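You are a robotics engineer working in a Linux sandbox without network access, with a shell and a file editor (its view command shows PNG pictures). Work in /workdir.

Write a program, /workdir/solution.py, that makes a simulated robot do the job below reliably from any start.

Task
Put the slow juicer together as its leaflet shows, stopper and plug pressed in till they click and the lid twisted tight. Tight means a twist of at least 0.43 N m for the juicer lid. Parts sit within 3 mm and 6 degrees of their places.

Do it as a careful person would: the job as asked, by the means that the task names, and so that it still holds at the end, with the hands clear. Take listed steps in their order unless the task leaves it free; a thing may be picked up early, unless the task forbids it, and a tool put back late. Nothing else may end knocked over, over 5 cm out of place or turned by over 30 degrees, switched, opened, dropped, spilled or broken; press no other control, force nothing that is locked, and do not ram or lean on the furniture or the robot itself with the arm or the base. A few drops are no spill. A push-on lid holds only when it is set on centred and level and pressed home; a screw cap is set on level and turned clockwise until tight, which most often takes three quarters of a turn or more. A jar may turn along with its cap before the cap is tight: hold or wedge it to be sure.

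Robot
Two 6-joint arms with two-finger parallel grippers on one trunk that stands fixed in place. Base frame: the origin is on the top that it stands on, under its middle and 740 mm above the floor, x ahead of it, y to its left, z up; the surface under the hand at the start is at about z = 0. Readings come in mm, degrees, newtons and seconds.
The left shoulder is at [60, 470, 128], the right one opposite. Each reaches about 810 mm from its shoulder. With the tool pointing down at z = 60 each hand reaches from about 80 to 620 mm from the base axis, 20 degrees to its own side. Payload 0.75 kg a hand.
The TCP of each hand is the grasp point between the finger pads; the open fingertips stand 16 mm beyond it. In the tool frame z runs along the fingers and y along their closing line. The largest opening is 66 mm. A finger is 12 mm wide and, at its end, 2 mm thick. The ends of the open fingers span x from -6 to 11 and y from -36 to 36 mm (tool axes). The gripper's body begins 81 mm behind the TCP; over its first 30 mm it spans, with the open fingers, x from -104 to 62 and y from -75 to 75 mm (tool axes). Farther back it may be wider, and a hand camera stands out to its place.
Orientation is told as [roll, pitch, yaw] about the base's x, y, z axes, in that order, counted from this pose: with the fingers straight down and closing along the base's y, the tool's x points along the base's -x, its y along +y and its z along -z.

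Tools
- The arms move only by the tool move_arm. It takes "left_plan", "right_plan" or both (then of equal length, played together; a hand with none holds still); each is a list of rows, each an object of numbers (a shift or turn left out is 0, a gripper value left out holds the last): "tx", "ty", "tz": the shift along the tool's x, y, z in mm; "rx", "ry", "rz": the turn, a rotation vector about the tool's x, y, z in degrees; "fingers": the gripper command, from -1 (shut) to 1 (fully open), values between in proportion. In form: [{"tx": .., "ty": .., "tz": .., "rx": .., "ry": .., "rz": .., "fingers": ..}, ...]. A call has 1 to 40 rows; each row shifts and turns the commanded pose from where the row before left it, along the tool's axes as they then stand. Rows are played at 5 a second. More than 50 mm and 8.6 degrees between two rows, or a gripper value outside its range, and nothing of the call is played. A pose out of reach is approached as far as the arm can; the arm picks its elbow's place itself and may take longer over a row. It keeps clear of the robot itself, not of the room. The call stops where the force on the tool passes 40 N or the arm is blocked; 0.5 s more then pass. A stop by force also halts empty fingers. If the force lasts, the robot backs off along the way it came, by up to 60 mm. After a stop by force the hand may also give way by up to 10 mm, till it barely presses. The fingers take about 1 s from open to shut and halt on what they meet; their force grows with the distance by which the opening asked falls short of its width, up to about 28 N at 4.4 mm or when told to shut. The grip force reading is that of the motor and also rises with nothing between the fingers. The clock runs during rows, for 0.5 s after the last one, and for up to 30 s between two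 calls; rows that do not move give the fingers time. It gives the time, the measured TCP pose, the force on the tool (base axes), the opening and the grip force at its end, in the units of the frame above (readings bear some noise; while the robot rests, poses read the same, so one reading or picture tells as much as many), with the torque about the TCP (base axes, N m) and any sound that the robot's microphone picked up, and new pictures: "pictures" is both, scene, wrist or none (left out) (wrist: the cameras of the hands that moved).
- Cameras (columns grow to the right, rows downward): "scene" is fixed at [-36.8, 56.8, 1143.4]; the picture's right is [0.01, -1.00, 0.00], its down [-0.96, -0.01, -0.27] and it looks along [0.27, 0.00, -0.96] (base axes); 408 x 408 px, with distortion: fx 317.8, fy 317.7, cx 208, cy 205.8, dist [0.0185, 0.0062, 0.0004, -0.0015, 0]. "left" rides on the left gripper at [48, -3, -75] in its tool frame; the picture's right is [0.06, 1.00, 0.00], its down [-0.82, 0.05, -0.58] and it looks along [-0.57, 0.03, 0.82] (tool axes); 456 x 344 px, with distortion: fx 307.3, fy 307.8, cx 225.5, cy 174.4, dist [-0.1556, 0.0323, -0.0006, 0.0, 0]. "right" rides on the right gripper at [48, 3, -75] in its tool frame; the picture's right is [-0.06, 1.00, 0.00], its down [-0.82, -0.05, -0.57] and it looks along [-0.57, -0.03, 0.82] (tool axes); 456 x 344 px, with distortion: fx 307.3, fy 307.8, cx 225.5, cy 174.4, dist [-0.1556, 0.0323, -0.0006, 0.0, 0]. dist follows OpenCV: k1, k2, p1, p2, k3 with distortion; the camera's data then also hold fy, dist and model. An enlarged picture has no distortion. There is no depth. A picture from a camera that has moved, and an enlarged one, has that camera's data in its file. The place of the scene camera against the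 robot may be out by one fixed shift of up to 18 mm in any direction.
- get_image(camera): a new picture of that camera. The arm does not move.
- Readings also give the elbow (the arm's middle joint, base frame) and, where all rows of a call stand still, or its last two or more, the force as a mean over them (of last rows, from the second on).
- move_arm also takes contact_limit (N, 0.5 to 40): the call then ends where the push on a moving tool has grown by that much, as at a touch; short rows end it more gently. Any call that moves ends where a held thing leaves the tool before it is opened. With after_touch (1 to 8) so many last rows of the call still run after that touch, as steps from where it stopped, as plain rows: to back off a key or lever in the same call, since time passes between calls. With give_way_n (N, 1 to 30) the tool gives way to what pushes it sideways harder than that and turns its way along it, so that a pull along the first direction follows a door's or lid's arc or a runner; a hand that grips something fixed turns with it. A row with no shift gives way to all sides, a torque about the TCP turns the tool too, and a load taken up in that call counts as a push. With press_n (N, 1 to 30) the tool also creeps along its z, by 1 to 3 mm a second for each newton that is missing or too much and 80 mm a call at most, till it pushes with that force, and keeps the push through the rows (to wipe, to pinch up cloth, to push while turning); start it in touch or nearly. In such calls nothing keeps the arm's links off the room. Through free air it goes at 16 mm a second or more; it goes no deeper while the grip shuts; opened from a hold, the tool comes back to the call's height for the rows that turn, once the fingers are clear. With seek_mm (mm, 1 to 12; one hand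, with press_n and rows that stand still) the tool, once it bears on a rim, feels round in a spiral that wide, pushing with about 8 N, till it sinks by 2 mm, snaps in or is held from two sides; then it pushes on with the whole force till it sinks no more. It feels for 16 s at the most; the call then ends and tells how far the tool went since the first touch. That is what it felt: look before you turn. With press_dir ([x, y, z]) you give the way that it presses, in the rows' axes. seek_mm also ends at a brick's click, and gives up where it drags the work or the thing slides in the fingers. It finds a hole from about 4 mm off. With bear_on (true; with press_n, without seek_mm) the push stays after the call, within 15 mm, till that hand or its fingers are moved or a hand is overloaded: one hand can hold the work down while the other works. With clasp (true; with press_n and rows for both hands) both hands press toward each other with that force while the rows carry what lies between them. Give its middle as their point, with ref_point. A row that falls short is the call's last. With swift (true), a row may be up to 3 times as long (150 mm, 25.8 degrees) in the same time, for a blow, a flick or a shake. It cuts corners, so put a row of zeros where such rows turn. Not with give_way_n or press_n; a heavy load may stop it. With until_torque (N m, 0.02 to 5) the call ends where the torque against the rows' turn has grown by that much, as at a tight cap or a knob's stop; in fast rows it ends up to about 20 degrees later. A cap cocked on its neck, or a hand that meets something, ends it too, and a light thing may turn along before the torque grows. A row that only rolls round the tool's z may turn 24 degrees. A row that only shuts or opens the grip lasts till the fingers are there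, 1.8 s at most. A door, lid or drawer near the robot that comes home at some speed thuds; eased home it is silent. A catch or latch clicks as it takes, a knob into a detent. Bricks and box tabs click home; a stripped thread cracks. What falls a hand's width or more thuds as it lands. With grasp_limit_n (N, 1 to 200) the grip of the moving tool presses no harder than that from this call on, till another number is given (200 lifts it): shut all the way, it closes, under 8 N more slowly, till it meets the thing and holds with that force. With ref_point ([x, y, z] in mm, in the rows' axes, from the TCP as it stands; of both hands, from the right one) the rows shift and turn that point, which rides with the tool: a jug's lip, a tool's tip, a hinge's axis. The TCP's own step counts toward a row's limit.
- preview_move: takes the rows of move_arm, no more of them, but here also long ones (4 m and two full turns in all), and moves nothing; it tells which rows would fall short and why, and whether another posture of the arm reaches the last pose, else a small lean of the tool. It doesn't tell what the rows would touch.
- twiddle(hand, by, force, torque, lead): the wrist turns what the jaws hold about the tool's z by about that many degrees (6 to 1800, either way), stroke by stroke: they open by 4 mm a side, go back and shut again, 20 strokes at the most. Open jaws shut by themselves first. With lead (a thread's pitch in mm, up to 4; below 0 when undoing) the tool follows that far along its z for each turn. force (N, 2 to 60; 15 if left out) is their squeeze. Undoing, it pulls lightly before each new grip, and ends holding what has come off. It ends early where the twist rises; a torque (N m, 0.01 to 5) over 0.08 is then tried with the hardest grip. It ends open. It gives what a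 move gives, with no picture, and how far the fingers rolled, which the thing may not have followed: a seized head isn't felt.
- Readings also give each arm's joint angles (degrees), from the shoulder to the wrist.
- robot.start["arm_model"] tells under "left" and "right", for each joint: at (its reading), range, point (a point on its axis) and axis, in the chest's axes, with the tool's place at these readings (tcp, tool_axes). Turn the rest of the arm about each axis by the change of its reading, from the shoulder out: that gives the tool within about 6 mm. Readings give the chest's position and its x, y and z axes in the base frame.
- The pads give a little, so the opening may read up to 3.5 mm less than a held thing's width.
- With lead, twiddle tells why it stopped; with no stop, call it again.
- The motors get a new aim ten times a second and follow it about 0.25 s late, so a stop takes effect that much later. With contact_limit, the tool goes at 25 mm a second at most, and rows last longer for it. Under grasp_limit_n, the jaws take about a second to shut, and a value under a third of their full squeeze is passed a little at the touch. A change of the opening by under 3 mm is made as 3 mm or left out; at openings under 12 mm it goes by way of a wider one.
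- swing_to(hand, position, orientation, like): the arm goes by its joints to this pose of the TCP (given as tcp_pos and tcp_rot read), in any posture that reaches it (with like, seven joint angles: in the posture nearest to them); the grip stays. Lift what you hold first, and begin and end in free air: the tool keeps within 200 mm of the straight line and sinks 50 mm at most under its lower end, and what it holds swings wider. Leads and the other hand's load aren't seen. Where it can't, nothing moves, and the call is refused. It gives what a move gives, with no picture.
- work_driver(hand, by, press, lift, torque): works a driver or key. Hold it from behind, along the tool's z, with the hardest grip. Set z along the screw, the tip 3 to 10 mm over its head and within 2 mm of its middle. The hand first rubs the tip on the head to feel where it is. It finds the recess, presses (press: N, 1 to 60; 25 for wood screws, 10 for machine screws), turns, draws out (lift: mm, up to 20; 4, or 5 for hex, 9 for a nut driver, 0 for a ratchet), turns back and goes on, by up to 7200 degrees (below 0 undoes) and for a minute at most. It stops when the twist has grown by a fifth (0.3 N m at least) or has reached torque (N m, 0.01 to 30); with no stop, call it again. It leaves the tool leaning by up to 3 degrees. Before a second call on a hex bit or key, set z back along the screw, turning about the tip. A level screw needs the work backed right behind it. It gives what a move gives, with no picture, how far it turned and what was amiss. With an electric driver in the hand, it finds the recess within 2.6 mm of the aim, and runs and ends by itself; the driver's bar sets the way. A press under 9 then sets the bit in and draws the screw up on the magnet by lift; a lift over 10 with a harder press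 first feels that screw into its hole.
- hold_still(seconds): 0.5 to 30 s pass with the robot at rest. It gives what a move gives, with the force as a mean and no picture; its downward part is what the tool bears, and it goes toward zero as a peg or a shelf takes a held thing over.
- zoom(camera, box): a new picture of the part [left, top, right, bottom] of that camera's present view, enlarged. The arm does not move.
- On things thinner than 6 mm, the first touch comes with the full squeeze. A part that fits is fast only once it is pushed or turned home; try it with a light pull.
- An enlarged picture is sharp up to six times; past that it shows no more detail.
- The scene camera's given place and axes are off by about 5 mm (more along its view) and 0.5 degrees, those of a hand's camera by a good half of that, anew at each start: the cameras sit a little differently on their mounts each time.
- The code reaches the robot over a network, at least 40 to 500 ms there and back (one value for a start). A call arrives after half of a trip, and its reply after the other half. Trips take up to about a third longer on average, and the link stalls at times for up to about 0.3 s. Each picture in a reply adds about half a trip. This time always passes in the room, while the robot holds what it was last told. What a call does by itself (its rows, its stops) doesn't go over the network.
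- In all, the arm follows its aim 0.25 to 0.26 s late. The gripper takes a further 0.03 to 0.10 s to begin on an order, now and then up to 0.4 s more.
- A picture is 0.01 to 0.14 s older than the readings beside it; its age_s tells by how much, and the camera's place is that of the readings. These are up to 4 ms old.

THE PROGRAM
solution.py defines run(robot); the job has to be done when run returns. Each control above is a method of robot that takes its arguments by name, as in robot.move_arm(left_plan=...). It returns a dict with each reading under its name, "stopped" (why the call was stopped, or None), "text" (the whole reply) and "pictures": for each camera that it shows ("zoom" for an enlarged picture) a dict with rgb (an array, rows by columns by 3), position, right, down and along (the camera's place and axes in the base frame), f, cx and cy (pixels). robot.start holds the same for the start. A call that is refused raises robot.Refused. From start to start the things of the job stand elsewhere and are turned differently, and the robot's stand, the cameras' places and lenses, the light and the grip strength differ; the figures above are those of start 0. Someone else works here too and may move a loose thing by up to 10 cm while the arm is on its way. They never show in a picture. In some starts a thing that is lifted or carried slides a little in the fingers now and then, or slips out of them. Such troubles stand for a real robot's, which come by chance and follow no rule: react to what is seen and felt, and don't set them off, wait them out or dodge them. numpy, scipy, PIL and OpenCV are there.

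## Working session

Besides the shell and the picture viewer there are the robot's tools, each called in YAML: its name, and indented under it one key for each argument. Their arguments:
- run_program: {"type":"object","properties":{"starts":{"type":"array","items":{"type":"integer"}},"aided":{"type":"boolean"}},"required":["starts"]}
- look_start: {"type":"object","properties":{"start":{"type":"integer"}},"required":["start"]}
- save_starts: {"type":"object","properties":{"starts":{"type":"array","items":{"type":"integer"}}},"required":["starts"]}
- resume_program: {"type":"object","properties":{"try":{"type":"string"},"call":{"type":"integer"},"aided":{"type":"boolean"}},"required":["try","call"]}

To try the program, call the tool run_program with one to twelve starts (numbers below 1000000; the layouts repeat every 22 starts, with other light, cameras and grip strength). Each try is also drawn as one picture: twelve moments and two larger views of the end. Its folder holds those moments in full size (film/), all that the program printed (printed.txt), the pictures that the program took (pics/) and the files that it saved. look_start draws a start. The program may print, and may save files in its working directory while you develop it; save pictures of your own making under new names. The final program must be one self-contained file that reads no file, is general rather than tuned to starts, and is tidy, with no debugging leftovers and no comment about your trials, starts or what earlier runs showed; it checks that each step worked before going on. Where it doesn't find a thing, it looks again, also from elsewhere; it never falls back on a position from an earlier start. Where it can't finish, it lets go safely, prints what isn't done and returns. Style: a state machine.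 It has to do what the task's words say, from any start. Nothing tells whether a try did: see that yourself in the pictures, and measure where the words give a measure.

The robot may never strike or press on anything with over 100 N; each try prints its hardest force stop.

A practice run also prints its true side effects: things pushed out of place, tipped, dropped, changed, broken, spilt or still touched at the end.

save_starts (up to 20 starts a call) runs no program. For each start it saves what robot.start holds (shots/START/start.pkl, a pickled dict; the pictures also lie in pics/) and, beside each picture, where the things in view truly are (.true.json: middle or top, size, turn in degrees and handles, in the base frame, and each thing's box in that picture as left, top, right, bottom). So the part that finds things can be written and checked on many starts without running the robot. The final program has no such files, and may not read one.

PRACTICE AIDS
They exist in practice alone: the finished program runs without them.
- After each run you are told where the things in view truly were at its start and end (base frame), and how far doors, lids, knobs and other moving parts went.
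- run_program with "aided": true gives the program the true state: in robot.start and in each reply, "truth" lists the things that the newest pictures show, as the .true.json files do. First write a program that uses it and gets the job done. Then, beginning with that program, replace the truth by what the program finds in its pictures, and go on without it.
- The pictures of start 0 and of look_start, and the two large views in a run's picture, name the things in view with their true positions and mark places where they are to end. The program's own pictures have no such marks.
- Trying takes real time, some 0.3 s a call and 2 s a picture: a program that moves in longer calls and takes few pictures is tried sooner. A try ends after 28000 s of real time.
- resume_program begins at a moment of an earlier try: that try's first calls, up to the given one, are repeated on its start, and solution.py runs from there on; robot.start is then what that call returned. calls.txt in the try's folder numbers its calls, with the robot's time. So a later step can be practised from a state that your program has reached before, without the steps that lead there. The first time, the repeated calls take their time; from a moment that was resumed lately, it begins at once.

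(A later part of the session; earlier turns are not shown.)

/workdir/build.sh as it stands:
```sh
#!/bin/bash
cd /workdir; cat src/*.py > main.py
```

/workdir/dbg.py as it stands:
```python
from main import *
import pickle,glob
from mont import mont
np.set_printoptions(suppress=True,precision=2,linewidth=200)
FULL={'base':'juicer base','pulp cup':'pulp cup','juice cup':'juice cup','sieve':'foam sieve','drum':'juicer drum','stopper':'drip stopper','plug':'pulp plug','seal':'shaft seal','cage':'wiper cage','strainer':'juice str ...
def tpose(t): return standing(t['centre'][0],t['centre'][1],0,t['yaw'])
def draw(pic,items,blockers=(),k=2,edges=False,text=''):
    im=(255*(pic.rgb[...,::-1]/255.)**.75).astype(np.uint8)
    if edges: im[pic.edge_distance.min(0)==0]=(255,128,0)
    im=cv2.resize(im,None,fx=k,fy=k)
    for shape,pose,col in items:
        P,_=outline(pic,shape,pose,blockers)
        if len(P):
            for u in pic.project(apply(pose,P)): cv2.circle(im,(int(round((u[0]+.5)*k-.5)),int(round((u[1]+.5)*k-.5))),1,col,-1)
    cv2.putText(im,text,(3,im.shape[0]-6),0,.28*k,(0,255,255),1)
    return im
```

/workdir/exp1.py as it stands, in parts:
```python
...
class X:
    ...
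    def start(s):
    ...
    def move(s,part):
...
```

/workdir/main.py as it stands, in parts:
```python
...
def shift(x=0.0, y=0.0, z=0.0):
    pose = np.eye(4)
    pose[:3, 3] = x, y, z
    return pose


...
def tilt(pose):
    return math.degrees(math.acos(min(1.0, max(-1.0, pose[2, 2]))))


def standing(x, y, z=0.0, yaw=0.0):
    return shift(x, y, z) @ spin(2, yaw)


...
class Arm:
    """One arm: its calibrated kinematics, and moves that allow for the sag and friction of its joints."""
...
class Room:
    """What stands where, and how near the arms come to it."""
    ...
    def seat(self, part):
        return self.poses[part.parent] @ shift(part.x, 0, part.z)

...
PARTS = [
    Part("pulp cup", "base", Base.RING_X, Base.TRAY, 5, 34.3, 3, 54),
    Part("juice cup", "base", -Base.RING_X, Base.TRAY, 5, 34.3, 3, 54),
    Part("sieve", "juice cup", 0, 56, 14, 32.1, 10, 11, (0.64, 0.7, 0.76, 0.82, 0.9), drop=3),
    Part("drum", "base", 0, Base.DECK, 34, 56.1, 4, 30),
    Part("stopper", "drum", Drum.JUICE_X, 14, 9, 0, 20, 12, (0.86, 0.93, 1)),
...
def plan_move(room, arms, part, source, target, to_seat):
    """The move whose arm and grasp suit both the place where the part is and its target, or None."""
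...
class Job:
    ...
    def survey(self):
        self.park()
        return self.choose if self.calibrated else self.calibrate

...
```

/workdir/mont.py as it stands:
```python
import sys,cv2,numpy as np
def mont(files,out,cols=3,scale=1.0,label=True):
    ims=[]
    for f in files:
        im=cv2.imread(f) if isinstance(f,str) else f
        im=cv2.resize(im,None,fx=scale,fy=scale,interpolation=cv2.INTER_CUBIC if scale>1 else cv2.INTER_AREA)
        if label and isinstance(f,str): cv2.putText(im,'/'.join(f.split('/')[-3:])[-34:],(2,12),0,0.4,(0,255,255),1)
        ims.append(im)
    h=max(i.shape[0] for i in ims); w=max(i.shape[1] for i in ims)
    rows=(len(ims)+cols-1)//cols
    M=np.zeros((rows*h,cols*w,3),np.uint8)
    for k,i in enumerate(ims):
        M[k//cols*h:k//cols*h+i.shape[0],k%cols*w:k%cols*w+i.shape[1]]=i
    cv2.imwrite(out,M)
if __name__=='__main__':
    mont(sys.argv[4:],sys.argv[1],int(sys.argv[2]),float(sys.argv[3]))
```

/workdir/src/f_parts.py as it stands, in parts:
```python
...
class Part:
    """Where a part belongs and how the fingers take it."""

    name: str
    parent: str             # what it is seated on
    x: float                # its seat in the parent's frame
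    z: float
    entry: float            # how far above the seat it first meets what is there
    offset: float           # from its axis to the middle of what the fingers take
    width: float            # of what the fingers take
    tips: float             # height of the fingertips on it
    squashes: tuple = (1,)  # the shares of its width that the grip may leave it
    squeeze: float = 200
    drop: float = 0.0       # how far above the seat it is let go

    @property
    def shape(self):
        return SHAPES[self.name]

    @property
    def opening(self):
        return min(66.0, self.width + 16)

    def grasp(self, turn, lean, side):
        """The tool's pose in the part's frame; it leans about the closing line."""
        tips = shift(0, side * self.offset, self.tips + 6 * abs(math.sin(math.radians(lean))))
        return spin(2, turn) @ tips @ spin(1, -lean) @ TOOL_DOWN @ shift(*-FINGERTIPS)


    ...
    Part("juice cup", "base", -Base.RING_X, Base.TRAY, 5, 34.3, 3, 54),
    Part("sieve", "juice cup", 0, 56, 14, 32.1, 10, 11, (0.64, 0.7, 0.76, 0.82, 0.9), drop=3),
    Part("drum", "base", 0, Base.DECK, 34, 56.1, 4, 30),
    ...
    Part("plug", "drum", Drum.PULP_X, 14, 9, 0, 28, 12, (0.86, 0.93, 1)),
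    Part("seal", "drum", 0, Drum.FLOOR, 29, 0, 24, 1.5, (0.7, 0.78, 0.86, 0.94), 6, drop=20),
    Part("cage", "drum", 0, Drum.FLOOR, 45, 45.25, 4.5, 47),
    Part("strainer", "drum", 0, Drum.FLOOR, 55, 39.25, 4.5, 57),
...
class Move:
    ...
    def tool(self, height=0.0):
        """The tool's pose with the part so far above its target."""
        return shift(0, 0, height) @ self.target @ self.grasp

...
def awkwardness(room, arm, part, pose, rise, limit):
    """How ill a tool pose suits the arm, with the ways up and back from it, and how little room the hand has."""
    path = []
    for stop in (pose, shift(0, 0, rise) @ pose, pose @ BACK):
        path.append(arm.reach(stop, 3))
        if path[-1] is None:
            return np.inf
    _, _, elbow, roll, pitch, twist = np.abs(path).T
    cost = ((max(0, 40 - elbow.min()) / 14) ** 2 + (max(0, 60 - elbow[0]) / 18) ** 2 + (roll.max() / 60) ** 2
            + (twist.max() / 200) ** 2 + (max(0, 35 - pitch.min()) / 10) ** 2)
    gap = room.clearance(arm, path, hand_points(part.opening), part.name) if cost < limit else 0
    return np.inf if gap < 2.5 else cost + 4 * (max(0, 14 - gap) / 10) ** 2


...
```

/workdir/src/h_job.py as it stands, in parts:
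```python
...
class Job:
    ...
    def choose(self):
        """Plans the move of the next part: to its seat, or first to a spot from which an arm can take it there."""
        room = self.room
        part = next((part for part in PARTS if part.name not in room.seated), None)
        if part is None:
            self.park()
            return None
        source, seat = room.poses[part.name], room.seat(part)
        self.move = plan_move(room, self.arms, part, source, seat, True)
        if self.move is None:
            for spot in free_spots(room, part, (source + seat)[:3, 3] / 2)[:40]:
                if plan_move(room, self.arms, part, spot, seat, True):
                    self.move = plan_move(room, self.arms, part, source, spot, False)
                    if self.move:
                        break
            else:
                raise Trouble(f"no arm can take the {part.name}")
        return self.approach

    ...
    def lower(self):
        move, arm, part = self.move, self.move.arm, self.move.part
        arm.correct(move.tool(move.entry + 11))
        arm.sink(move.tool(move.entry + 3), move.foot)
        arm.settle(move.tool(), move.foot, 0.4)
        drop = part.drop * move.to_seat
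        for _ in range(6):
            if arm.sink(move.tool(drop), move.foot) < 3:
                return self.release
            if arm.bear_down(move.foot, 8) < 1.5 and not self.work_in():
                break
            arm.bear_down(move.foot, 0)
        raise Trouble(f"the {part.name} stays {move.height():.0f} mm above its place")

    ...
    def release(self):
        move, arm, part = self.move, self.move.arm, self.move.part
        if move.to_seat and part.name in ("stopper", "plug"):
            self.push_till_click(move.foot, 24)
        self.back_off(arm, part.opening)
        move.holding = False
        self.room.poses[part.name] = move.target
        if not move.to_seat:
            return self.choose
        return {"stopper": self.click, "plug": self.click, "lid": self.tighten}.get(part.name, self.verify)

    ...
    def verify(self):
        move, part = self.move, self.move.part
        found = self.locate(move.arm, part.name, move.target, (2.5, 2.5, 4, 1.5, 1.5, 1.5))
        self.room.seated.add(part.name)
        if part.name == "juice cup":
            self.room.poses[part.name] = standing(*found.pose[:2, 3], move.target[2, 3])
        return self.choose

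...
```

```bash
cd /workdir; cat > t_plan.py <<'E'
from dbg import *
import time
for k in range(12):
    S=pickle.load(open(f'/workdir/runs/004_start{k}/survey.pkl','rb')); st=pickle.load(open(f'/workdir/shots/{k}/start.pkl','rb'))
    class R: start=st
    arms=[Arm(R,'right'),Arm(R,'left')]; room=Room(); T=S['truth']
    for n,f in FULL.items():
        if f in T: room.poses[n]=tpose(T[f])
    room.leaflet=standing(*T['juicer leaflet']['centre'][:2]) if 'juicer leaflet' in T else room.leaflet
    out=[];t0=time.time()
    for p in PARTS:
        if p.name not in room.poses: out.append(p.name+'?'); room.poses[p.name]=room.seat(p); room.seated.add(p.name); continue
        m=plan_move(room,arms,p,room.poses[p.name],room.seat(p),True)
        out.append('%s%.0f/%.0f'%(m.arm.side[0],180-tilt(m.grasp),m.cost) if m else 'NONE '+p.name)
        room.poses[p.name]=room.seat(p); room.seated.add(p.name)
    print(k,room.poses['base'][:2,3],' '.join(out),'%.1fs'%(time.time()-t0))
E
python t_plan.py
```

```text
0 [320. -70.] r0/0 r10/0 l0/0 l20/1 l10/0 r0/0 r0/4 NONE cage r10/4 r0/0 l30/4 r0/0 r20/1 2.7s
1 [320. -70.] r0/0 r10/0 r10/1 l20/1 r10/2 r0/0 r10/9 NONE cage r0/4 r0/0 l30/4 r0/0 r20/1 3.0s
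2 [370. -70.] r0/0 r20/2 r20/2 l20/2 NONE stopper r10/0 NONE seal NONE cage r10/4 r10/0 l40/5 r10/1 r30/3 3.1s
3 [320. -70.] r0/0 r10/0 r10/1 l20/1 l10/0 r10/0 r0/3 NONE cage r0/4 r0/0 r20/1 r0/0 r20/1 3.0s
4 [289. -67.] r0/0 r10/0 r10/1 l10/0 l20/2 r20/2 NONE seal NONE cage r0/4 r0/0 l30/3 r0/0 r20/1 3.3s
5 [285. -52.] r0/0 r10/1 r10/1 l0/0 l0/0 r0/0 r0/3 NONE cage r0/4 r0/0 l30/3 r0/0 r20/1 2.5s
6 [308. -78.] r0/0 r10/0 r10/1 l20/1 l10/0 r0/0 r0/3 NONE cage r0/4 r0/0 l30/4 r0/0 r20/2 3.0s
7 [348. -46.] r0/0 r20/1 r20/2 l10/1 r10/3 r10/3 r0/3 NONE cage r20/5 r10/0 l30/3 r10/1 r30/2 2.5s
8 [320. -70.] r0/0 r10/0 r10/1 l20/1 l20/4 r10/0 r0/3 NONE cage r0/4 r0/0 r30/2 r10/0 r20/1 2.8s
9 [361. -65.] r0/0 r20/1 r20/2 l20/1 l10/0 r10/1 r10/6 NONE cage r10/4 r10/0 l40/5 r10/0 r30/4 2.5s
10 [320. -70.] r0/0 r10/0 r10/1 l20/1 l10/1 r10/0 r0/3 NONE cage r0/4 r0/0 l30/4 r0/0 r20/1 2.4s
11 [316. -68.] r0/0 r10/0 r10/1 l20/1 r10/4 r0/0 r0/3 NONE cage r10/4 r0/0 l30/3 r0/0 r20/1 2.5s
```

```bash
cd /workdir; python - <<'E'
p='/workdir/src/f_parts.py'; s=open(p).read()
s=s.replace("entry: float            # how far above the seat it first meets what is there","entry: float            # how far it is lowered from where it first meets what is there")
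s=s.replace('''    drop: float = 0.0       # how far above the seat it is let go
''','''    drop: float = 0.0       # how far above the seat it is let go
    spare: float = 16.0     # by how much the fingers open wider than what they take
''').replace("self.width + 16","self.width + self.spare")
s=s.replace('"juice cup", 0, 56, 14,','"juice cup", 0, 56, 11,').replace("Drum.FLOOR, 29, 0, 24","Drum.FLOOR, 9, 0, 24").replace("45.25, 4.5, 47)","45.25, 4.5, 47.5, spare=11)")
s=s.replace("np.inf if gap < 2.5 else cost + 4 *","np.inf if gap < 1.5 else cost + 3 *")
open(p,'w').write(s)
p='/workdir/src/h_job.py'; s=open(p).read()
s=s.replace("source, seat = room.poses[part.name], room.seat(part)","source, seat = room.poses[part.name], shift(0, 0, part.drop) @ room.seat(part)")
s=s.replace("        drop = part.drop * move.to_seat\n","").replace("move.tool(drop)","move.tool()")
s=s.replace("self.room.poses[part.name] = move.target\n","self.room.poses[part.name] = shift(0, 0, -part.drop * move.to_seat) @ move.target\n")
s=s.replace("part.name, move.target, (2.5,","part.name, self.room.poses[part.name], (2.5,")
open(p,'w').write(s)
E
./build.sh; sed -i 's/room.poses\[p.name\],room.seat(p),True/room.poses[p.name],shift(0,0,p.drop)@room.seat(p),True/' t_plan.py; python t_plan.py
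```

```text
0 [320. -70.] r0/0 r10/0 l0/0 l20/1 l10/0 r0/0 r10/2 r0/4 r10/3 r0/0 l30/4 r0/0 r20/1 1.9s
1 [320. -70.] r0/0 r10/0 r10/1 l20/1 r10/2 r0/0 l20/3 r0/4 r0/3 r0/0 l30/4 r0/0 r20/1 2.2s
2 [370. -70.] r0/0 r20/2 r20/2 l20/2 NONE stopper r10/0 NONE seal r0/4 r10/3 r10/0 l40/5 r10/1 r30/3 2.6s
3 [320. -70.] r0/0 r10/0 r10/1 l20/1 l10/0 r10/0 r0/1 r0/4 r0/3 r0/0 r20/1 r0/0 r20/1 2.1s
4 [289. -67.] r0/0 r10/0 r10/1 l10/0 l20/2 r20/2 r10/5 r0/4 r0/3 r0/0 l30/3 r0/0 r20/1 2.6s
5 [285. -52.] r0/0 r10/1 r10/1 l0/0 l0/0 r0/0 r0/1 r0/4 r0/3 r0/0 l30/3 r0/0 r20/1 1.8s
6 [308. -78.] r0/0 r10/0 r10/1 l20/1 l10/0 r0/0 r0/1 r0/4 r0/3 r0/0 l30/4 r0/0 r20/2 2.4s
7 [348. -46.] r0/0 r20/1 r20/2 l10/1 r10/3 r10/3 r0/1 r0/4 r20/4 r10/0 l30/3 r10/1 r30/2 2.3s
8 [320. -70.] r0/0 r10/0 r10/1 l20/1 l20/4 r10/0 r0/1 r0/4 r0/3 r0/0 r30/2 r10/0 r20/1 2.4s
9 [361. -65.] r0/0 r20/1 r20/2 l20/1 l10/0 r10/1 r10/2 r0/4 r10/3 r10/0 l40/5 r10/0 r30/4 2.0s
10 [320. -70.] r0/0 r10/0 r10/1 l20/1 l10/1 r10/0 r0/1 r0/4 r0/3 r0/0 l30/4 r0/0 r20/1 1.8s
11 [316. -68.] r0/0 r10/0 r10/1 l20/1 r10/3 r0/0 r0/1 r0/4 r10/3 r0/0 l30/3 r0/0 r20/1 1.8s
```

run_program:
  starts: [0,1,3,5]
  aided: true

```text
start 0: the program ran to its end; ended at 570 s after 312 calls; force stops 0; side effects: sj cage is still touched; picture: runs/016_start0/film.png
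truly, at the start (base frame, mm): juicer base middle [320.0, -70.0, 69.0], turned -90.0 degrees; juice cup middle [201.0, -329.0, 35.0], turned 66.0 degrees; pulp cup middle [373.0, -517.0, 35.0], turned -116.0 degrees; foam sieve middle [182.0, 53.0, 12.0], turned 157.0 degrees; juicer drum middle [475.0, 190.0, 25.0], turned -90.0 degrees; shaft seal middle [165.0, -175.0, 5.0], turned 178.0 degrees; wiper cage middle [381.0, -342.0, 28.0], turned -76.0 degrees; juice strainer middle [469.0, -19.0, 33.0], turned -74.0 degrees; juicer auger middle [530.0, -404.0, 35.0], turned 69.0 degrees; feed hopper middle [469.0, -199.0, 18.0], turned -90.0 degrees; food pusher middle [142.0, -114.0, 40.0], turned 36.0 degrees; drip stopper middle [136.0, 168.0, 11.0], turned 76.0 degrees; pulp plug middle [163.0, -227.0, 11.0], turned 69.0 degrees; juicer lid middle [327.0, 261.0, 46.0], turned -6.0 degrees; puzzle slider middle [325.0, 480.0, 14.0], turned -90.0 degrees; locking bone middle [235.0, 480.0, 11.0], turned -90.0 degrees
truly, at the end (base frame, mm): juicer base middle [320.0, -70.0, 69.0], turned -90.0 degrees; juice cup middle [322.0, 64.0, 47.0], turned 121.0 degrees; pulp cup middle [319.0, -202.0, 47.0], turned -60.0 degrees; foam sieve middle [322.0, 64.0, 80.0], turned -176.0 degrees; juicer drum middle [320.0, -71.0, 130.0], turned -90.0 degrees; shaft seal middle [319.0, -71.0, 136.0], turned 168.0 degrees; wiper cage middle [381.0, -346.0, 226.0], turned -76.0 degrees; juice strainer middle [469.0, -19.0, 33.0], turned -74.0 degrees; juicer auger middle [530.0, -404.0, 35.0], turned 69.0 degrees; feed hopper middle [469.0, -199.0, 18.0], turned -90.0 degrees; food pusher middle [142.0, -114.0, 40.0], turned 36.0 degrees; drip stopper middle [320.0,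 7.0, 130.0], turned 59.0 degrees; pulp plug middle [320.0, -150.0, 130.0], turned 79.0 degrees; juicer lid middle [327.0, 261.0, 46.0], turned -6.0 degrees; puzzle board middle [310.0, 810.0, 33.0], turned -90.0 degrees; hiding cup middle [465.0, 840.0, 21.0], turned -90.0 degrees
lower: the left arm stopped in row 5 (left hand): it sank and bears again, or is held from two sides; the commanded pose is now the measured one
carry: the cage can't be put there as it is held
carry: the cage can't be put there as it is held
carry: the cage can't be put there as it is held
carry: the cage can't be put there as it is held
carry: the cage can't be put there as it is held

start 1: the program ran to its end; ended at 600 s after 308 calls; force stops 0; side effects: sj cage is still touched; picture: runs/016_start1/film.png
truly, at the start (base frame, mm): juicer base middle [320.0, -70.0, 69.0], turned -90.0 degrees; juice cup middle [257.0, -351.0, 35.0], turned -74.0 degrees; pulp cup middle [257.0, -463.0, 35.0], turned 127.0 degrees; foam sieve middle [186.0, -211.0, 12.0], turned -83.0 degrees; juicer drum middle [475.0, 190.0, 25.0], turned -90.0 degrees; shaft seal middle [49.0, 126.0, 5.0], turned -8.0 degrees; wiper cage middle [423.0, -332.0, 28.0], turned -77.0 degrees; juice strainer middle [585.0, -383.0, 33.0], turned 179.0 degrees; juicer auger middle [529.0, -491.0, 35.0], turned 78.0 degrees; feed hopper middle [465.0, -131.0, 18.0], turned -85.0 degrees; food pusher middle [172.0, 96.0, 40.0], turned -153.0 degrees; drip stopper middle [192.0, -138.0, 11.0], turned -83.0 degrees; pulp plug middle [80.0, -243.0, 11.0], turned 125.0 degrees; juicer lid middle [275.0, 244.0, 46.0], turned -86.0 degrees; puzzle slider middle [325.0, 480.0, 14.0], turned -90.0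 degrees; puzzle wheel middle [445.0, 535.0, 11.0], turned -90.0 degrees
truly, at the end (base frame, mm): juicer base middle [320.0, -70.0, 69.0], turned -90.0 degrees; juice cup middle [319.0, 60.0, 47.0], turned -18.0 degrees; pulp cup middle [321.0, -202.0, 47.0], turned 180.0 degrees; foam sieve middle [317.0, 56.0, 83.0], turned -48.0 degrees; juicer drum middle [320.0, -71.0, 130.0], turned -90.0 degrees; shaft seal middle [320.0, -70.0, 134.0], turned 83.0 degrees; wiper cage middle [421.0, -332.0, 238.0], turned -75.0 degrees; juice strainer middle [585.0, -383.0, 33.0], turned 179.0 degrees; juicer auger middle [529.0, -491.0, 35.0], turned 78.0 degrees; feed hopper middle [465.0, -131.0, 18.0], turned -85.0 degrees; food pusher middle [172.0, 96.0, 40.0], turned -153.0 degrees; drip stopper middle [319.0, 7.0, 130.0], turned 30.0 degrees; pulp plug middle [321.0, -150.0, 130.0], turned 134.0 degrees; juicer lid middle [275.0, 244.0, 46.0], turned -86.0 degrees; juicer leaflet middle [634.0, -70.0, 133.0], turned -90.0 degrees
carry: the cage can't be put there as it is held
carry: the cage can't be put there as it is held
carry: the cage can't be put there as it is held
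carry: the cage can't be put there as it is held
carry: the cage can't be put there as it is held
carry: the cage can't be put there as it is held

start 3: the program ran to its end; ended at 683 s after 323 calls; force stops 0; side effects: sj cage is still touched; picture: runs/016_start3/film.png
truly, at the start (base frame, mm): juicer base middle [320.0, -70.0, 69.0], turned -90.0 degrees; juice cup middle [240.0, -371.0, 35.0], turned -180.0 degrees; pulp cup middle [206.0, -481.0, 35.0], turned 88.0 degrees; foam sieve middle [105.0, -225.0, 12.0], turned -63.0 degrees; juicer drum middle [475.0, 190.0, 25.0], turned -90.0 degrees; shaft seal middle [118.0, -92.0, 5.0], turned 66.0 degrees; wiper cage middle [424.0, -326.0, 28.0], turned 3.0 degrees; juice strainer middle [575.0, -385.0, 33.0], turned -132.0 degrees; juicer auger middle [402.0, -435.0, 35.0], turned 162.0 degrees; feed hopper middle [467.0, -201.0, 18.0], turned -84.0 degrees; food pusher middle [187.0, -2.0, 40.0], turned 159.0 degrees; drip stopper middle [360.0, 177.0, 11.0], turned 73.0 degrees; pulp plug middle [107.0, -341.0, 11.0], turned -76.0 degrees; juicer lid middle [140.0, 125.0, 46.0], turned -99.0 degrees; puzzle slider middle [325.0, 480.0, 14.0], turned -90.0 degrees; locking bone middle [235.0, 480.0, 11.0], turned -90.0 degrees
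truly, at the end (base frame, mm): juicer base middle [320.0, -70.0, 69.0], turned -90.0 degrees; juice cup middle [319.0, 60.0, 47.0], turned -106.0 degrees; pulp cup middle [320.0, -202.0, 47.0], turned 119.0 degrees; foam sieve middle [319.0, 60.0, 80.0], turned -35.0 degrees; juicer drum middle [320.0, -71.0, 130.0], turned -91.0 degrees; shaft seal middle [320.0, -70.0, 137.0], turned 46.0 degrees; wiper cage middle [421.0, -327.0, 221.0], turned -1.0 degrees; juice strainer middle [575.0, -385.0, 33.0], turned -132.0 degrees; juicer auger middle [402.0, -435.0, 35.0], turned 162.0 degrees; feed hopper middle [467.0, -201.0, 18.0], turned -84.0 degrees; food pusher middle [187.0, -2.0, 40.0], turned 159.0 degrees; drip stopper middle [321.0, 7.0, 130.0], turned 43.0 degrees; pulp plug middle [319.0, -150.0, 130.0], turned -59.0 degrees; juicer lid middle [140.0, 125.0, 46.0], turned -99.0 degrees; juicer leaflet middle [634.0, -70.0, 133.0], turned -90.0 degrees; locking bone middle [235.0, 565.0, 11.0], turned -90.0 degrees
lower: the right arm stopped in row 5 (right hand): it sank and bears again, or is held from two sides; the commanded pose is now the measured one
carry: the fingers don't hold the seal
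carry: the cage can't be put there as it is held
carry: the cage can't be put there as it is held
carry: the cage can't be put there as it is held
carry: the cage can't be put there as it is held

start 5: the program ran to its end; ended at 545 s after 279 calls; force stops 3, the hardest at 40 N; side effects: sj stopper is still touched; picture: runs/016_start5/film.png
truly, at the start (base frame, mm): juicer base middle [285.0, -52.0, 69.0], turned -93.0 degrees; juice cup middle [261.0, -330.0, 35.0], turned -107.0 degrees; pulp cup middle [242.0, -459.0, 35.0], turned 1.0 degrees; foam sieve middle [75.0, -294.0, 12.0], turned 123.0 degrees; juicer drum middle [460.0, 116.0, 25.0], turned -84.0 degrees; shaft seal middle [445.0, -127.0, 5.0], turned -67.0 degrees; wiper cage middle [387.0, -355.0, 28.0], turned -90.0 degrees; juice strainer middle [526.0, -365.0, 33.0], turned 171.0 degrees; juicer auger middle [353.0, -486.0, 35.0], turned 125.0 degrees; feed hopper middle [455.0, -229.0, 18.0], turned -95.0 degrees; food pusher middle [104.0, 128.0, 40.0], turned -88.0 degrees; drip stopper middle [120.0, -31.0, 11.0], turned 37.0 degrees; pulp plug middle [83.0, -102.0, 11.0], turned -142.0 degrees; juicer lid middle [235.0, 268.0, 46.0], turned -169.0 degrees; puzzle slider middle [325.0, 480.0, 14.0], turned -90.0 degrees; puzzle wheel middle [445.0, 535.0, 11.0], turned -90.0 degrees
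truly, at the end (base frame, mm): juicer base middle [285.0, -52.0, 69.0], turned -93.0 degrees; juice cup middle [290.0, 78.0, 47.0], turned -51.0 degrees; pulp cup middle [279.0, -184.0, 47.0], turned 57.0 degrees; foam sieve middle [290.0, 79.0, 80.0], turned 149.0 degrees; juicer drum middle [284.0, -51.0, 130.0], turned -91.0 degrees; shaft seal middle [445.0, -127.0, 5.0], turned -67.0 degrees; wiper cage middle [387.0, -355.0, 28.0], turned -90.0 degrees; juice strainer middle [526.0, -365.0, 33.0], turned 171.0 degrees; juicer auger middle [353.0, -486.0, 35.0], turned 125.0 degrees; feed hopper middle [455.0, -229.0, 18.0], turned -95.0 degrees; food pusher middle [104.0, 128.0, 40.0], turned -88.0 degrees; drip stopper middle [120.0, -31.0, 41.0], turned 37.0 degrees; pulp plug middle [83.0, -102.0, 11.0], turned -142.0 degrees; juicer lid middle [235.0, 268.0, 46.0], turned -169.0 degrees; feeder leaflet middle [429.0, -950.0, 133.0], turned -90.0 degrees; nectar basin middle [150.0, -950.0, 34.0], turned -90.0 degrees
approach: the pulp cup is not where it was
lower: the left arm stopped in row 5 (left hand): the force on the tool passed its limit at 40 N (the readings are from after the stop); the commanded pose is now the measured one
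lower: the left arm stopped in row 5 (left hand): the force on the tool passed its limit at 40 N (the readings are from after the stop); the commanded pose is now the measured one
lower: the left arm stopped in row 5 (left hand): the force on the tool passed its limit at 40 N (the readings are from after the stop); the commanded pose is now the measured one
approach: the left arm has no free way
carry: the left arm has no free way
```

```bash
cd /workdir; cat runs/016_start0/log.txt | cut -c1-200 | head -120
```

```text
 > survey call 0
 > calibrate call 5
 off [9.0 -4.5 0.0] [0.4 -0.1 -0.2 -4.3 -1.7 -5.0 -2.6 1.3 -1.3 -0.4 -0.1 0.3 -1.8 1.0 4.0 -0.5 0.1 -0.0] [-0.8 -0.2 -0.2 2.5 0.8 -1.0 17.0 -3.4 -0.9 -0.0 0.4 -0.6 1.2 1.3 -4.1 0.1 0.2 0.1]
 > survey call 50
== pulp cup right lean 0 cost 0.0  call 52 t 187 real 148
  look pulp cup sup 0.84 seen 0.47 [4.7 -6.3 0.4] tilt 0.3 T[373.0 -517.0] z0 tilt 0 yaw -116
   [61] sink [0.2 -0.2 -0.7]
    [62] MOVED pulp cup [373.0 -517.0 35.0] [372.0 -519.0 35.0] 0
  hold sup 0.88 seen 0.23 k 1.00 n 1 [0.4 -1.9 0.2 1.7 -0.3 -0.6] open 2.1 tilt 2.0 at [368.1 -522.6 31.3] T[373.0 -520.0] z30 tilt 2 yaw -115
  hold sup 0.94 seen 0.23 k 1.00 n 1 [0.0 -0.0 0.0 0.1 0.2 -0.0] open 2.1 tilt 0.9 at [315.4 -203.8 34.1] T[317.0 -204.0] z34 tilt 1 yaw -60
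     mate base sup 1.00 seen 0.05 [1.3 -0.1 -0.0]
   [69] sink  0.2 foot [0.5 0.4 8.2] tilt 0.2 [2.3 1.6 4.9] 2.1
   [70] settle  0.0 foot [-0.1 -0.1 7.6] tilt 0.1 [0.8 -0.8 2.0] 2.1
   [73] sink  0.5 foot [-0.5 0.1 0.5] tilt 0.3 [1.3 2.0 5.7] 2.1
  look pulp cup sup 0.93 seen 0.39 [-0.8 -0.0 -0.4] tilt 0.2 T[319.0 -202.0] z12 tilt 0 yaw -60
== juice cup right lean 10 cost 0.4  call 78 t 224 real 184
  look juice cup sup 0.90 seen 0.44 [6.7 -2.9 -0.4] tilt 0.2 T[201.0 -329.0] z0 tilt 0 yaw 66
   [87] sink [-0.1 0.2 -0.1]
  hold sup 0.99 seen 0.24 k 1.00 n 1 [-0.4 1.6 0.3 -1.1 -0.2 0.0] open 2.4 tilt 1.1 at [196.3 -326.5 28.6] T[200.0 -329.0] z28 tilt 1 yaw 65
  hold sup 0.82 seen 0.26 k 1.00 n 1 [1.1 1.3 0.7 -3.2 -0.6 1.0] open 2.1 tilt 3.8 at [319.1 57.2 27.8] T[322.0 59.0] z25 tilt 2 yaw 120
     mate base sup 1.00 seen 0.02 [-0.2 -0.2 -0.0]
   [96] sink  -1.9 foot [-0.0 -0.8 6.1] tilt 0.1 [9.9 21.2 1.9] 2.1
   [102] settle  0.0 foot [-0.1 0.3 6.1] tilt 0.3 [9.0 14.9 -0.9] 2.1
   [105] sink  2.4 foot [0.2 0.9 2.4] tilt 0.6 [9.5 17.5 9.5] 2.1
  look juice cup sup 0.87 seen 0.47 [2.3 2.4 -0.7] tilt 0.3 T[322.0 64.0] z12 tilt 0 yaw 121
== sieve left lean 0 cost 0.3  call 110 t 269 real 227
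  look sieve sup 0.92 seen 0.41 [10.4 -3.7 -0.4] tilt 0.2 T[182.0 53.0] z0 tilt 0 yaw 157
   [121] sink [-0.5 0.1 -0.9]
    [122] MOVED sieve [182.0 53.0 12.0] [179.0 53.0 14.0] 4
  hold sup 0.82 seen 0.29 k 0.64 n 5 [2.0 -0.6 3.0 2.3 0.7 2.0] open 6.9 tilt 2.3 at [183.3 54.1 27.0] T[180.0 52.0] z15 tilt 10 yaw 158
  hold sup 0.82 seen 0.29 k 0.70 n 5 [0.2 -0.2 3.5 5.2 -1.1 1.6] open 6.9 tilt 5.1 at [323.1 64.4 96.0] T[321.0 65.0] z92 tilt 8 yaw -177
     mate juice cup sup 0.86 seen 0.25 [-0.3 -1.0 -0.1]
     mate base sup 0.99 seen 0.13 [-0.5 -0.0 0.1]
   [129] sink  -0.4 foot [-0.5 -0.4 13.6] tilt 0.4 [-0.2 -1.3 4.0] 6.9
   [135] settle  0.0 foot [0.4 -0.0 10.1] tilt 0.2 [-1.3 3.5 0.7] 6.6
   [139] sink  -0.1 foot [-0.5 0.0 -0.1] tilt 0.1 [1.1 -1.5 4.3] 6.6
  look sieve sup 0.94 seen 0.52 [-0.3 -0.3 -0.4] tilt 0.1 T[322.0 64.0] z68 tilt 0 yaw -176
== drum left lean 20 cost 1.1  call 144 t 326 real 285
  look drum sup 0.75 seen 0.45 [12.1 -6.1 -0.7] tilt 0.5 T[475.0 190.0] z0 tilt 0 yaw -90
   [154] sink [-0.4 -0.6 -0.4]
  hold sup 0.80 seen 0.20 k 1.00 n 1 [0.8 -0.5 0.2 0.6 -0.1 0.9] open 3.6 tilt 0.7 at [474.3 189.9 25.0] T[472.0 191.0] z25 tilt 1 yaw -92
  hold sup 0.64 seen 0.20 k 1.00 n 1 [-1.0 -0.2 0.9 0.5 -0.0 0.7] open 3.3 tilt 1.5 at [320.1 -67.4 148.2] T[320.0 -68.0] z145 tilt 2 yaw -91
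     mate base sup 0.12 seen 0.11 [0.1 0.5 -0.2]
   [162] sink  0.4 foot [-0.6 -0.3 37.4] tilt 0.2 [12.1 -23.7 3.8] 3.3
   [168] settle  0.0 foot [0.3 0.2 40.7] tilt 0.4 [4.4 -9.7 -1.6] 3.3
   [179] sink  8.9 foot [-0.7 -0.6 8.9] tilt 0.9 [8.7 -19.2 5.4] 3.3
   [180] bear_down (8,) 3.9 foot [1.0 4.0 5.1] tilt 0.4 [1.7 -1.5 12.2] 3.3
   [184] sink  2.8 foot [4.0 -0.4 2.8] tilt 1.2 [7.3 -6.2 15.5] 3.6
  look drum sup 0.56 seen 0.31 [-1.4 0.2 2.2] tilt 0.8 T[320.0 -70.0] z105 tilt 0 yaw -91
== stopper left lean 10 cost 0.3  call 189 t 386 real 353
  look stopper sup 0.91 seen 0.72 [11.9 -3.1 -1.3] tilt 0.1 T[136.0 168.0] z0 tilt 0 yaw 76
   [197] sink [-0.2 -0.1 -0.3]
  hold sup 0.75 seen 0.44 k 1.00 n 3 [-0.5 -0.1 0.9 -0.0 -0.3 -0.0] open 17.7 tilt 0.3 at [139.6 167.4 29.1] T[136.0 167.0] z31 tilt 0 yaw 76
  hold sup 0.76 seen 0.49 k 1.00 n 3 [0.1 0.1 -0.2 0.2 -0.1 -0.0] open 18.0 tilt 1.0 at [320.0 10.2 143.5] T[319.0 11.0] z145 tilt 1 yaw 59
     mate drum sup 0.33 seen 0.38 [1.1 0.0 -0.0]
     mate base sup 0.79 seen 0.04 [0.1 0.2 -0.0]
   [206] sink  -0.7 foot [-0.2 -0.0 11.3] tilt 0.3 [11.2 -18.1 3.7] 18.3
   [206] settle  0.0 foot [-0.2 -0.0 11.3] tilt 0.3 [11.2 -18.1 3.7] 18.3
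   [209] sink  7.5 foot [0.0 -0.4 7.5] tilt 0.5 [7.8 -11.9 5.6] 18.3
   [210] bear_down (8,) 0.2 foot [0.1 -0.2 7.3] tilt 0.7 [7.4 -14.7 21.9] 18.3
    [211] None stopped in row 5 (left hand): it sank and bears again, or is held from two sides; the commanded pose is now the measured one
    [211] move_arm ["left joints allow a turn about the tool's z of: [140.0, -200.0]", 'the left tool went since the first touch: [2.9, -2.5, -8.4]', 'stopped in row 5 (left hand): it sank and bears a
 TROUBLE lower the left arm stopped in row 5 (left hand): it sank and bears again, or is held from two sides; the commanded pose is now the measured one
 > recover call 211
  hold sup 0.68 seen 0.51 k 1.00 n 3 [0.1 0.0 -0.8 0.7 3.3 -0.0] open 18.3 tilt 4.7 at [322.4 9.1 147.1] T[321.0 9.0] z148 tilt 5 yaw 58
     mate drum sup 0.33 seen 0.38 [0.7 1.5 1.1]
     mate base sup 0.71 seen 0.06 [0.4 0.3 0.1]
  hold sup 0.68 seen 0.53 k 1.00 n 3 [-0.0 -0.0 0.0 0.2 0.4 -0.0] open 18.3 tilt 1.5 at [319.7 9.2 143.9] T[318.0 10.0] z145 tilt 2 yaw 59
     mate drum sup 0.37 seen 0.39 [0.8 0.6 -0.2]
     mate base sup 0.80 seen 0.06 [0.3 -0.1 0.1]
   [219] sink  0.6 foot [0.3 0.2 12.6] tilt 0.3 [10.1 -17.0 2.6] 18.3
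   [219] settle  0.0 foot [0.3 0.2 12.6] tilt 0.3 [10.1 -17.0 2.6] 18.3
   [224] sink  0.6 foot [-0.4 -0.1 0.6] tilt 0.7 [0.7 -2.5 -0.7] 18.3
    [225] snap None
   [225] bear_down (8,) 1.4 foot [-0.1 -0.2 -0.8] tilt 1.0 [11.2 -24.0 13.6] 18.3
 > click call 229
  look stopper sup 0.83 seen 0.68 [-0.5 -0.3 -1.4] tilt 0.2 T[319.0 8.0] z119 tilt 0 yaw 59
== plug right lean 0 cost 0.0  call 230 t 446 real 427
  look plug sup 0.85 seen 0.61 [7.3 -1.6 -1.2] tilt 0.1 T[163.0 -227.0] z0 tilt 0 yaw 69
   [239] sink [-0.3 0.2 -0.4]
  hold sup 0.82 seen 0.51 k 0.93 n 3 [0.6 0.7 -1.1 0.1 0.5 0.0] open 25.5 tilt 0.6 at [160.7 -223.7 31.1] T[162.0 -226.0] z31 tilt 1 yaw 69
  hold sup 0.74 seen 0.51 k 0.93 n 3 [0.1 0.0 -0.3 0.2 0.0 0.2] open 25.2 tilt 0.1 at [319.5 -151.3 147.1] T[321.0 -151.0] z146 tilt 0 yaw 79
     mate drum sup 0.39 seen 0.32 [0.5 -0.1 0.0]
     mate base sup 0.78 seen 0.07 [0.2 4.8 0.9]
   [247] sink  -1.0 foot [-0.4 0.2 11.0] tilt 0.4 [1.3 2.8 5.1] 26.1
   [249] settle  0.0 foot [-0.2 0.1 9.8] tilt 0.3 [1.5 2.9 4.8] 26.1
   [254] sink  2.0 foot [0.7 0.7 2.0] tilt 0.3 [3.4 5.3 15.6] 26.1
    [255] snap None
   [255] bear_down (8,) 1.2 foot [0.2 0.6 0.8] tilt 0.6 [3.1 5.6 18.9] 26.1
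 > click call 259
  look plug sup 0.76 seen 0.61 [0.0 0.9 -1.4] tilt 0.4 T[320.0 -150.0] z119 tilt 0 yaw 79
== seal right lean 10 cost 1.7  call 260 t 498 real 480
  look seal sup 0.82 seen 0.73 [7.7 -2.3 -0.1] tilt 0.0 T[165.0 -175.0] z0 tilt 0 yaw 178
   [268] sink [0.2 -0.1 -0.4]
  hold sup 0.79 seen 0.54 k 0.86 n 4 [-1.2 -0.0 1.7 0.0 -2.8 -0.0] open 19.2 tilt 2.9 at [164.9 -171.2 31.2] T[166.0 -175.0] z32 tilt 1 yaw -179
  hold sup 0.80 seen 0.55 k 0.86 n 4 [0.4 0.0 -0.5 0.2 1.0 0.0] open 19.2 tilt 1.5 at [320.1 -72.3 155.3] T[319.0 -73.0] z156 tilt 3 yaw 167
     mate drum sup 0.61 seen 0.22 [0.4 -0.0 -0.7]
     mate base sup 0.46 seen 0.13 [0.5 4.0 -1.0]
   [277] sink  -0.8 foot [0.0 -0.3 11.2] tilt 0.4 [9.1 13.0 4.9] 19.2
   [277] settle  0.0 foot [0.0 -0.3 11.2] tilt 0.4 [9.1 13.0 4.9] 19.2
   [281] sink  3.8 foot [0.3 0.1 3.8] tilt 0.5 [2.3 4.5 4.8] 19.2
   [282] bear_down (8,) 10.3 foot [-2.0 -3.8 -6.5] tilt 1.1 [4.3 7.1 10.2] 22.8
   [283] sink  -8.1 foot [-2.3 -4.4 -8.1] tilt 1.3 [1.4 4.0 2.8] 22.5
  look seal sup 0.93 seen 0.53 [0.8 1.4 16.3] tilt 1.1 T[319.0 -71.0] z128 tilt 16 yaw 168
== cage right lean 0 cost 4.0  call 288 t 539 real 533
  look cage sup 0.90 seen 0.28 [6.1 -5.2 -0.5] tilt 0.3 T[381.0 -342.0] z0 tilt 0 yaw -76
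   [296] sink [0.2 -0.1 -0.9]
  hold sup 0.91 seen 0.12 k 1.00 n 1 [0.2 -0.5 -0.4 0.1 -0.4 -0.3] open 3.9 tilt 0.6 at [378.6 -344.5 31.2] T[381.0 -343.0] z31 tilt 0 yaw -76
 TROUBLE carry the cage can't be put there as it is held
 > recover call 299
  hold sup 0.89 seen 0.12 k 1.00 n 1 [-0.1 -0.1 0.1 -0.1 0.2 0.0] open 3.9 tilt 0.5 at [378.7 -345.9 173.7] T[382.0 -345.0] z173 tilt 0 yaw -76
 TROUBLE carry the cage can't be put there as it is held
 > recover call 302
  hold sup 0.91 seen 0.12 k 1.00 n 1 [0.0 0.0 -0.1 0.0 -0.1 -0.0] open 3.9 tilt 0.7 at [378.2 -346.6 184.1] T[382.0 -346.0] z183 tilt 1 yaw -76
 TROUBLE carry the cage can't be put there as it is held
 > recover call 305
  hold sup 0.88 seen 0.12 k 1.00 n 1 [-0.0 0.0 0.0 0.0 0.1 0.0] open 3.9 tilt 0.8 at [377.5 -347.5 190.9] T[381.0 -346.0] z190 tilt 1 yaw -76
 TROUBLE carry the cage can't be put there as it is held
 > recover call 308
  hold sup 0.90 seen 0.12 k 1.00 n 1 [0.0 -0.0 -0.0 -0.0 -0.0 -0.0] open 3.9 tilt 0.9 at [377.1 -347.5 199.1] T[381.0 -346.0] z198 tilt 1 yaw -76
```

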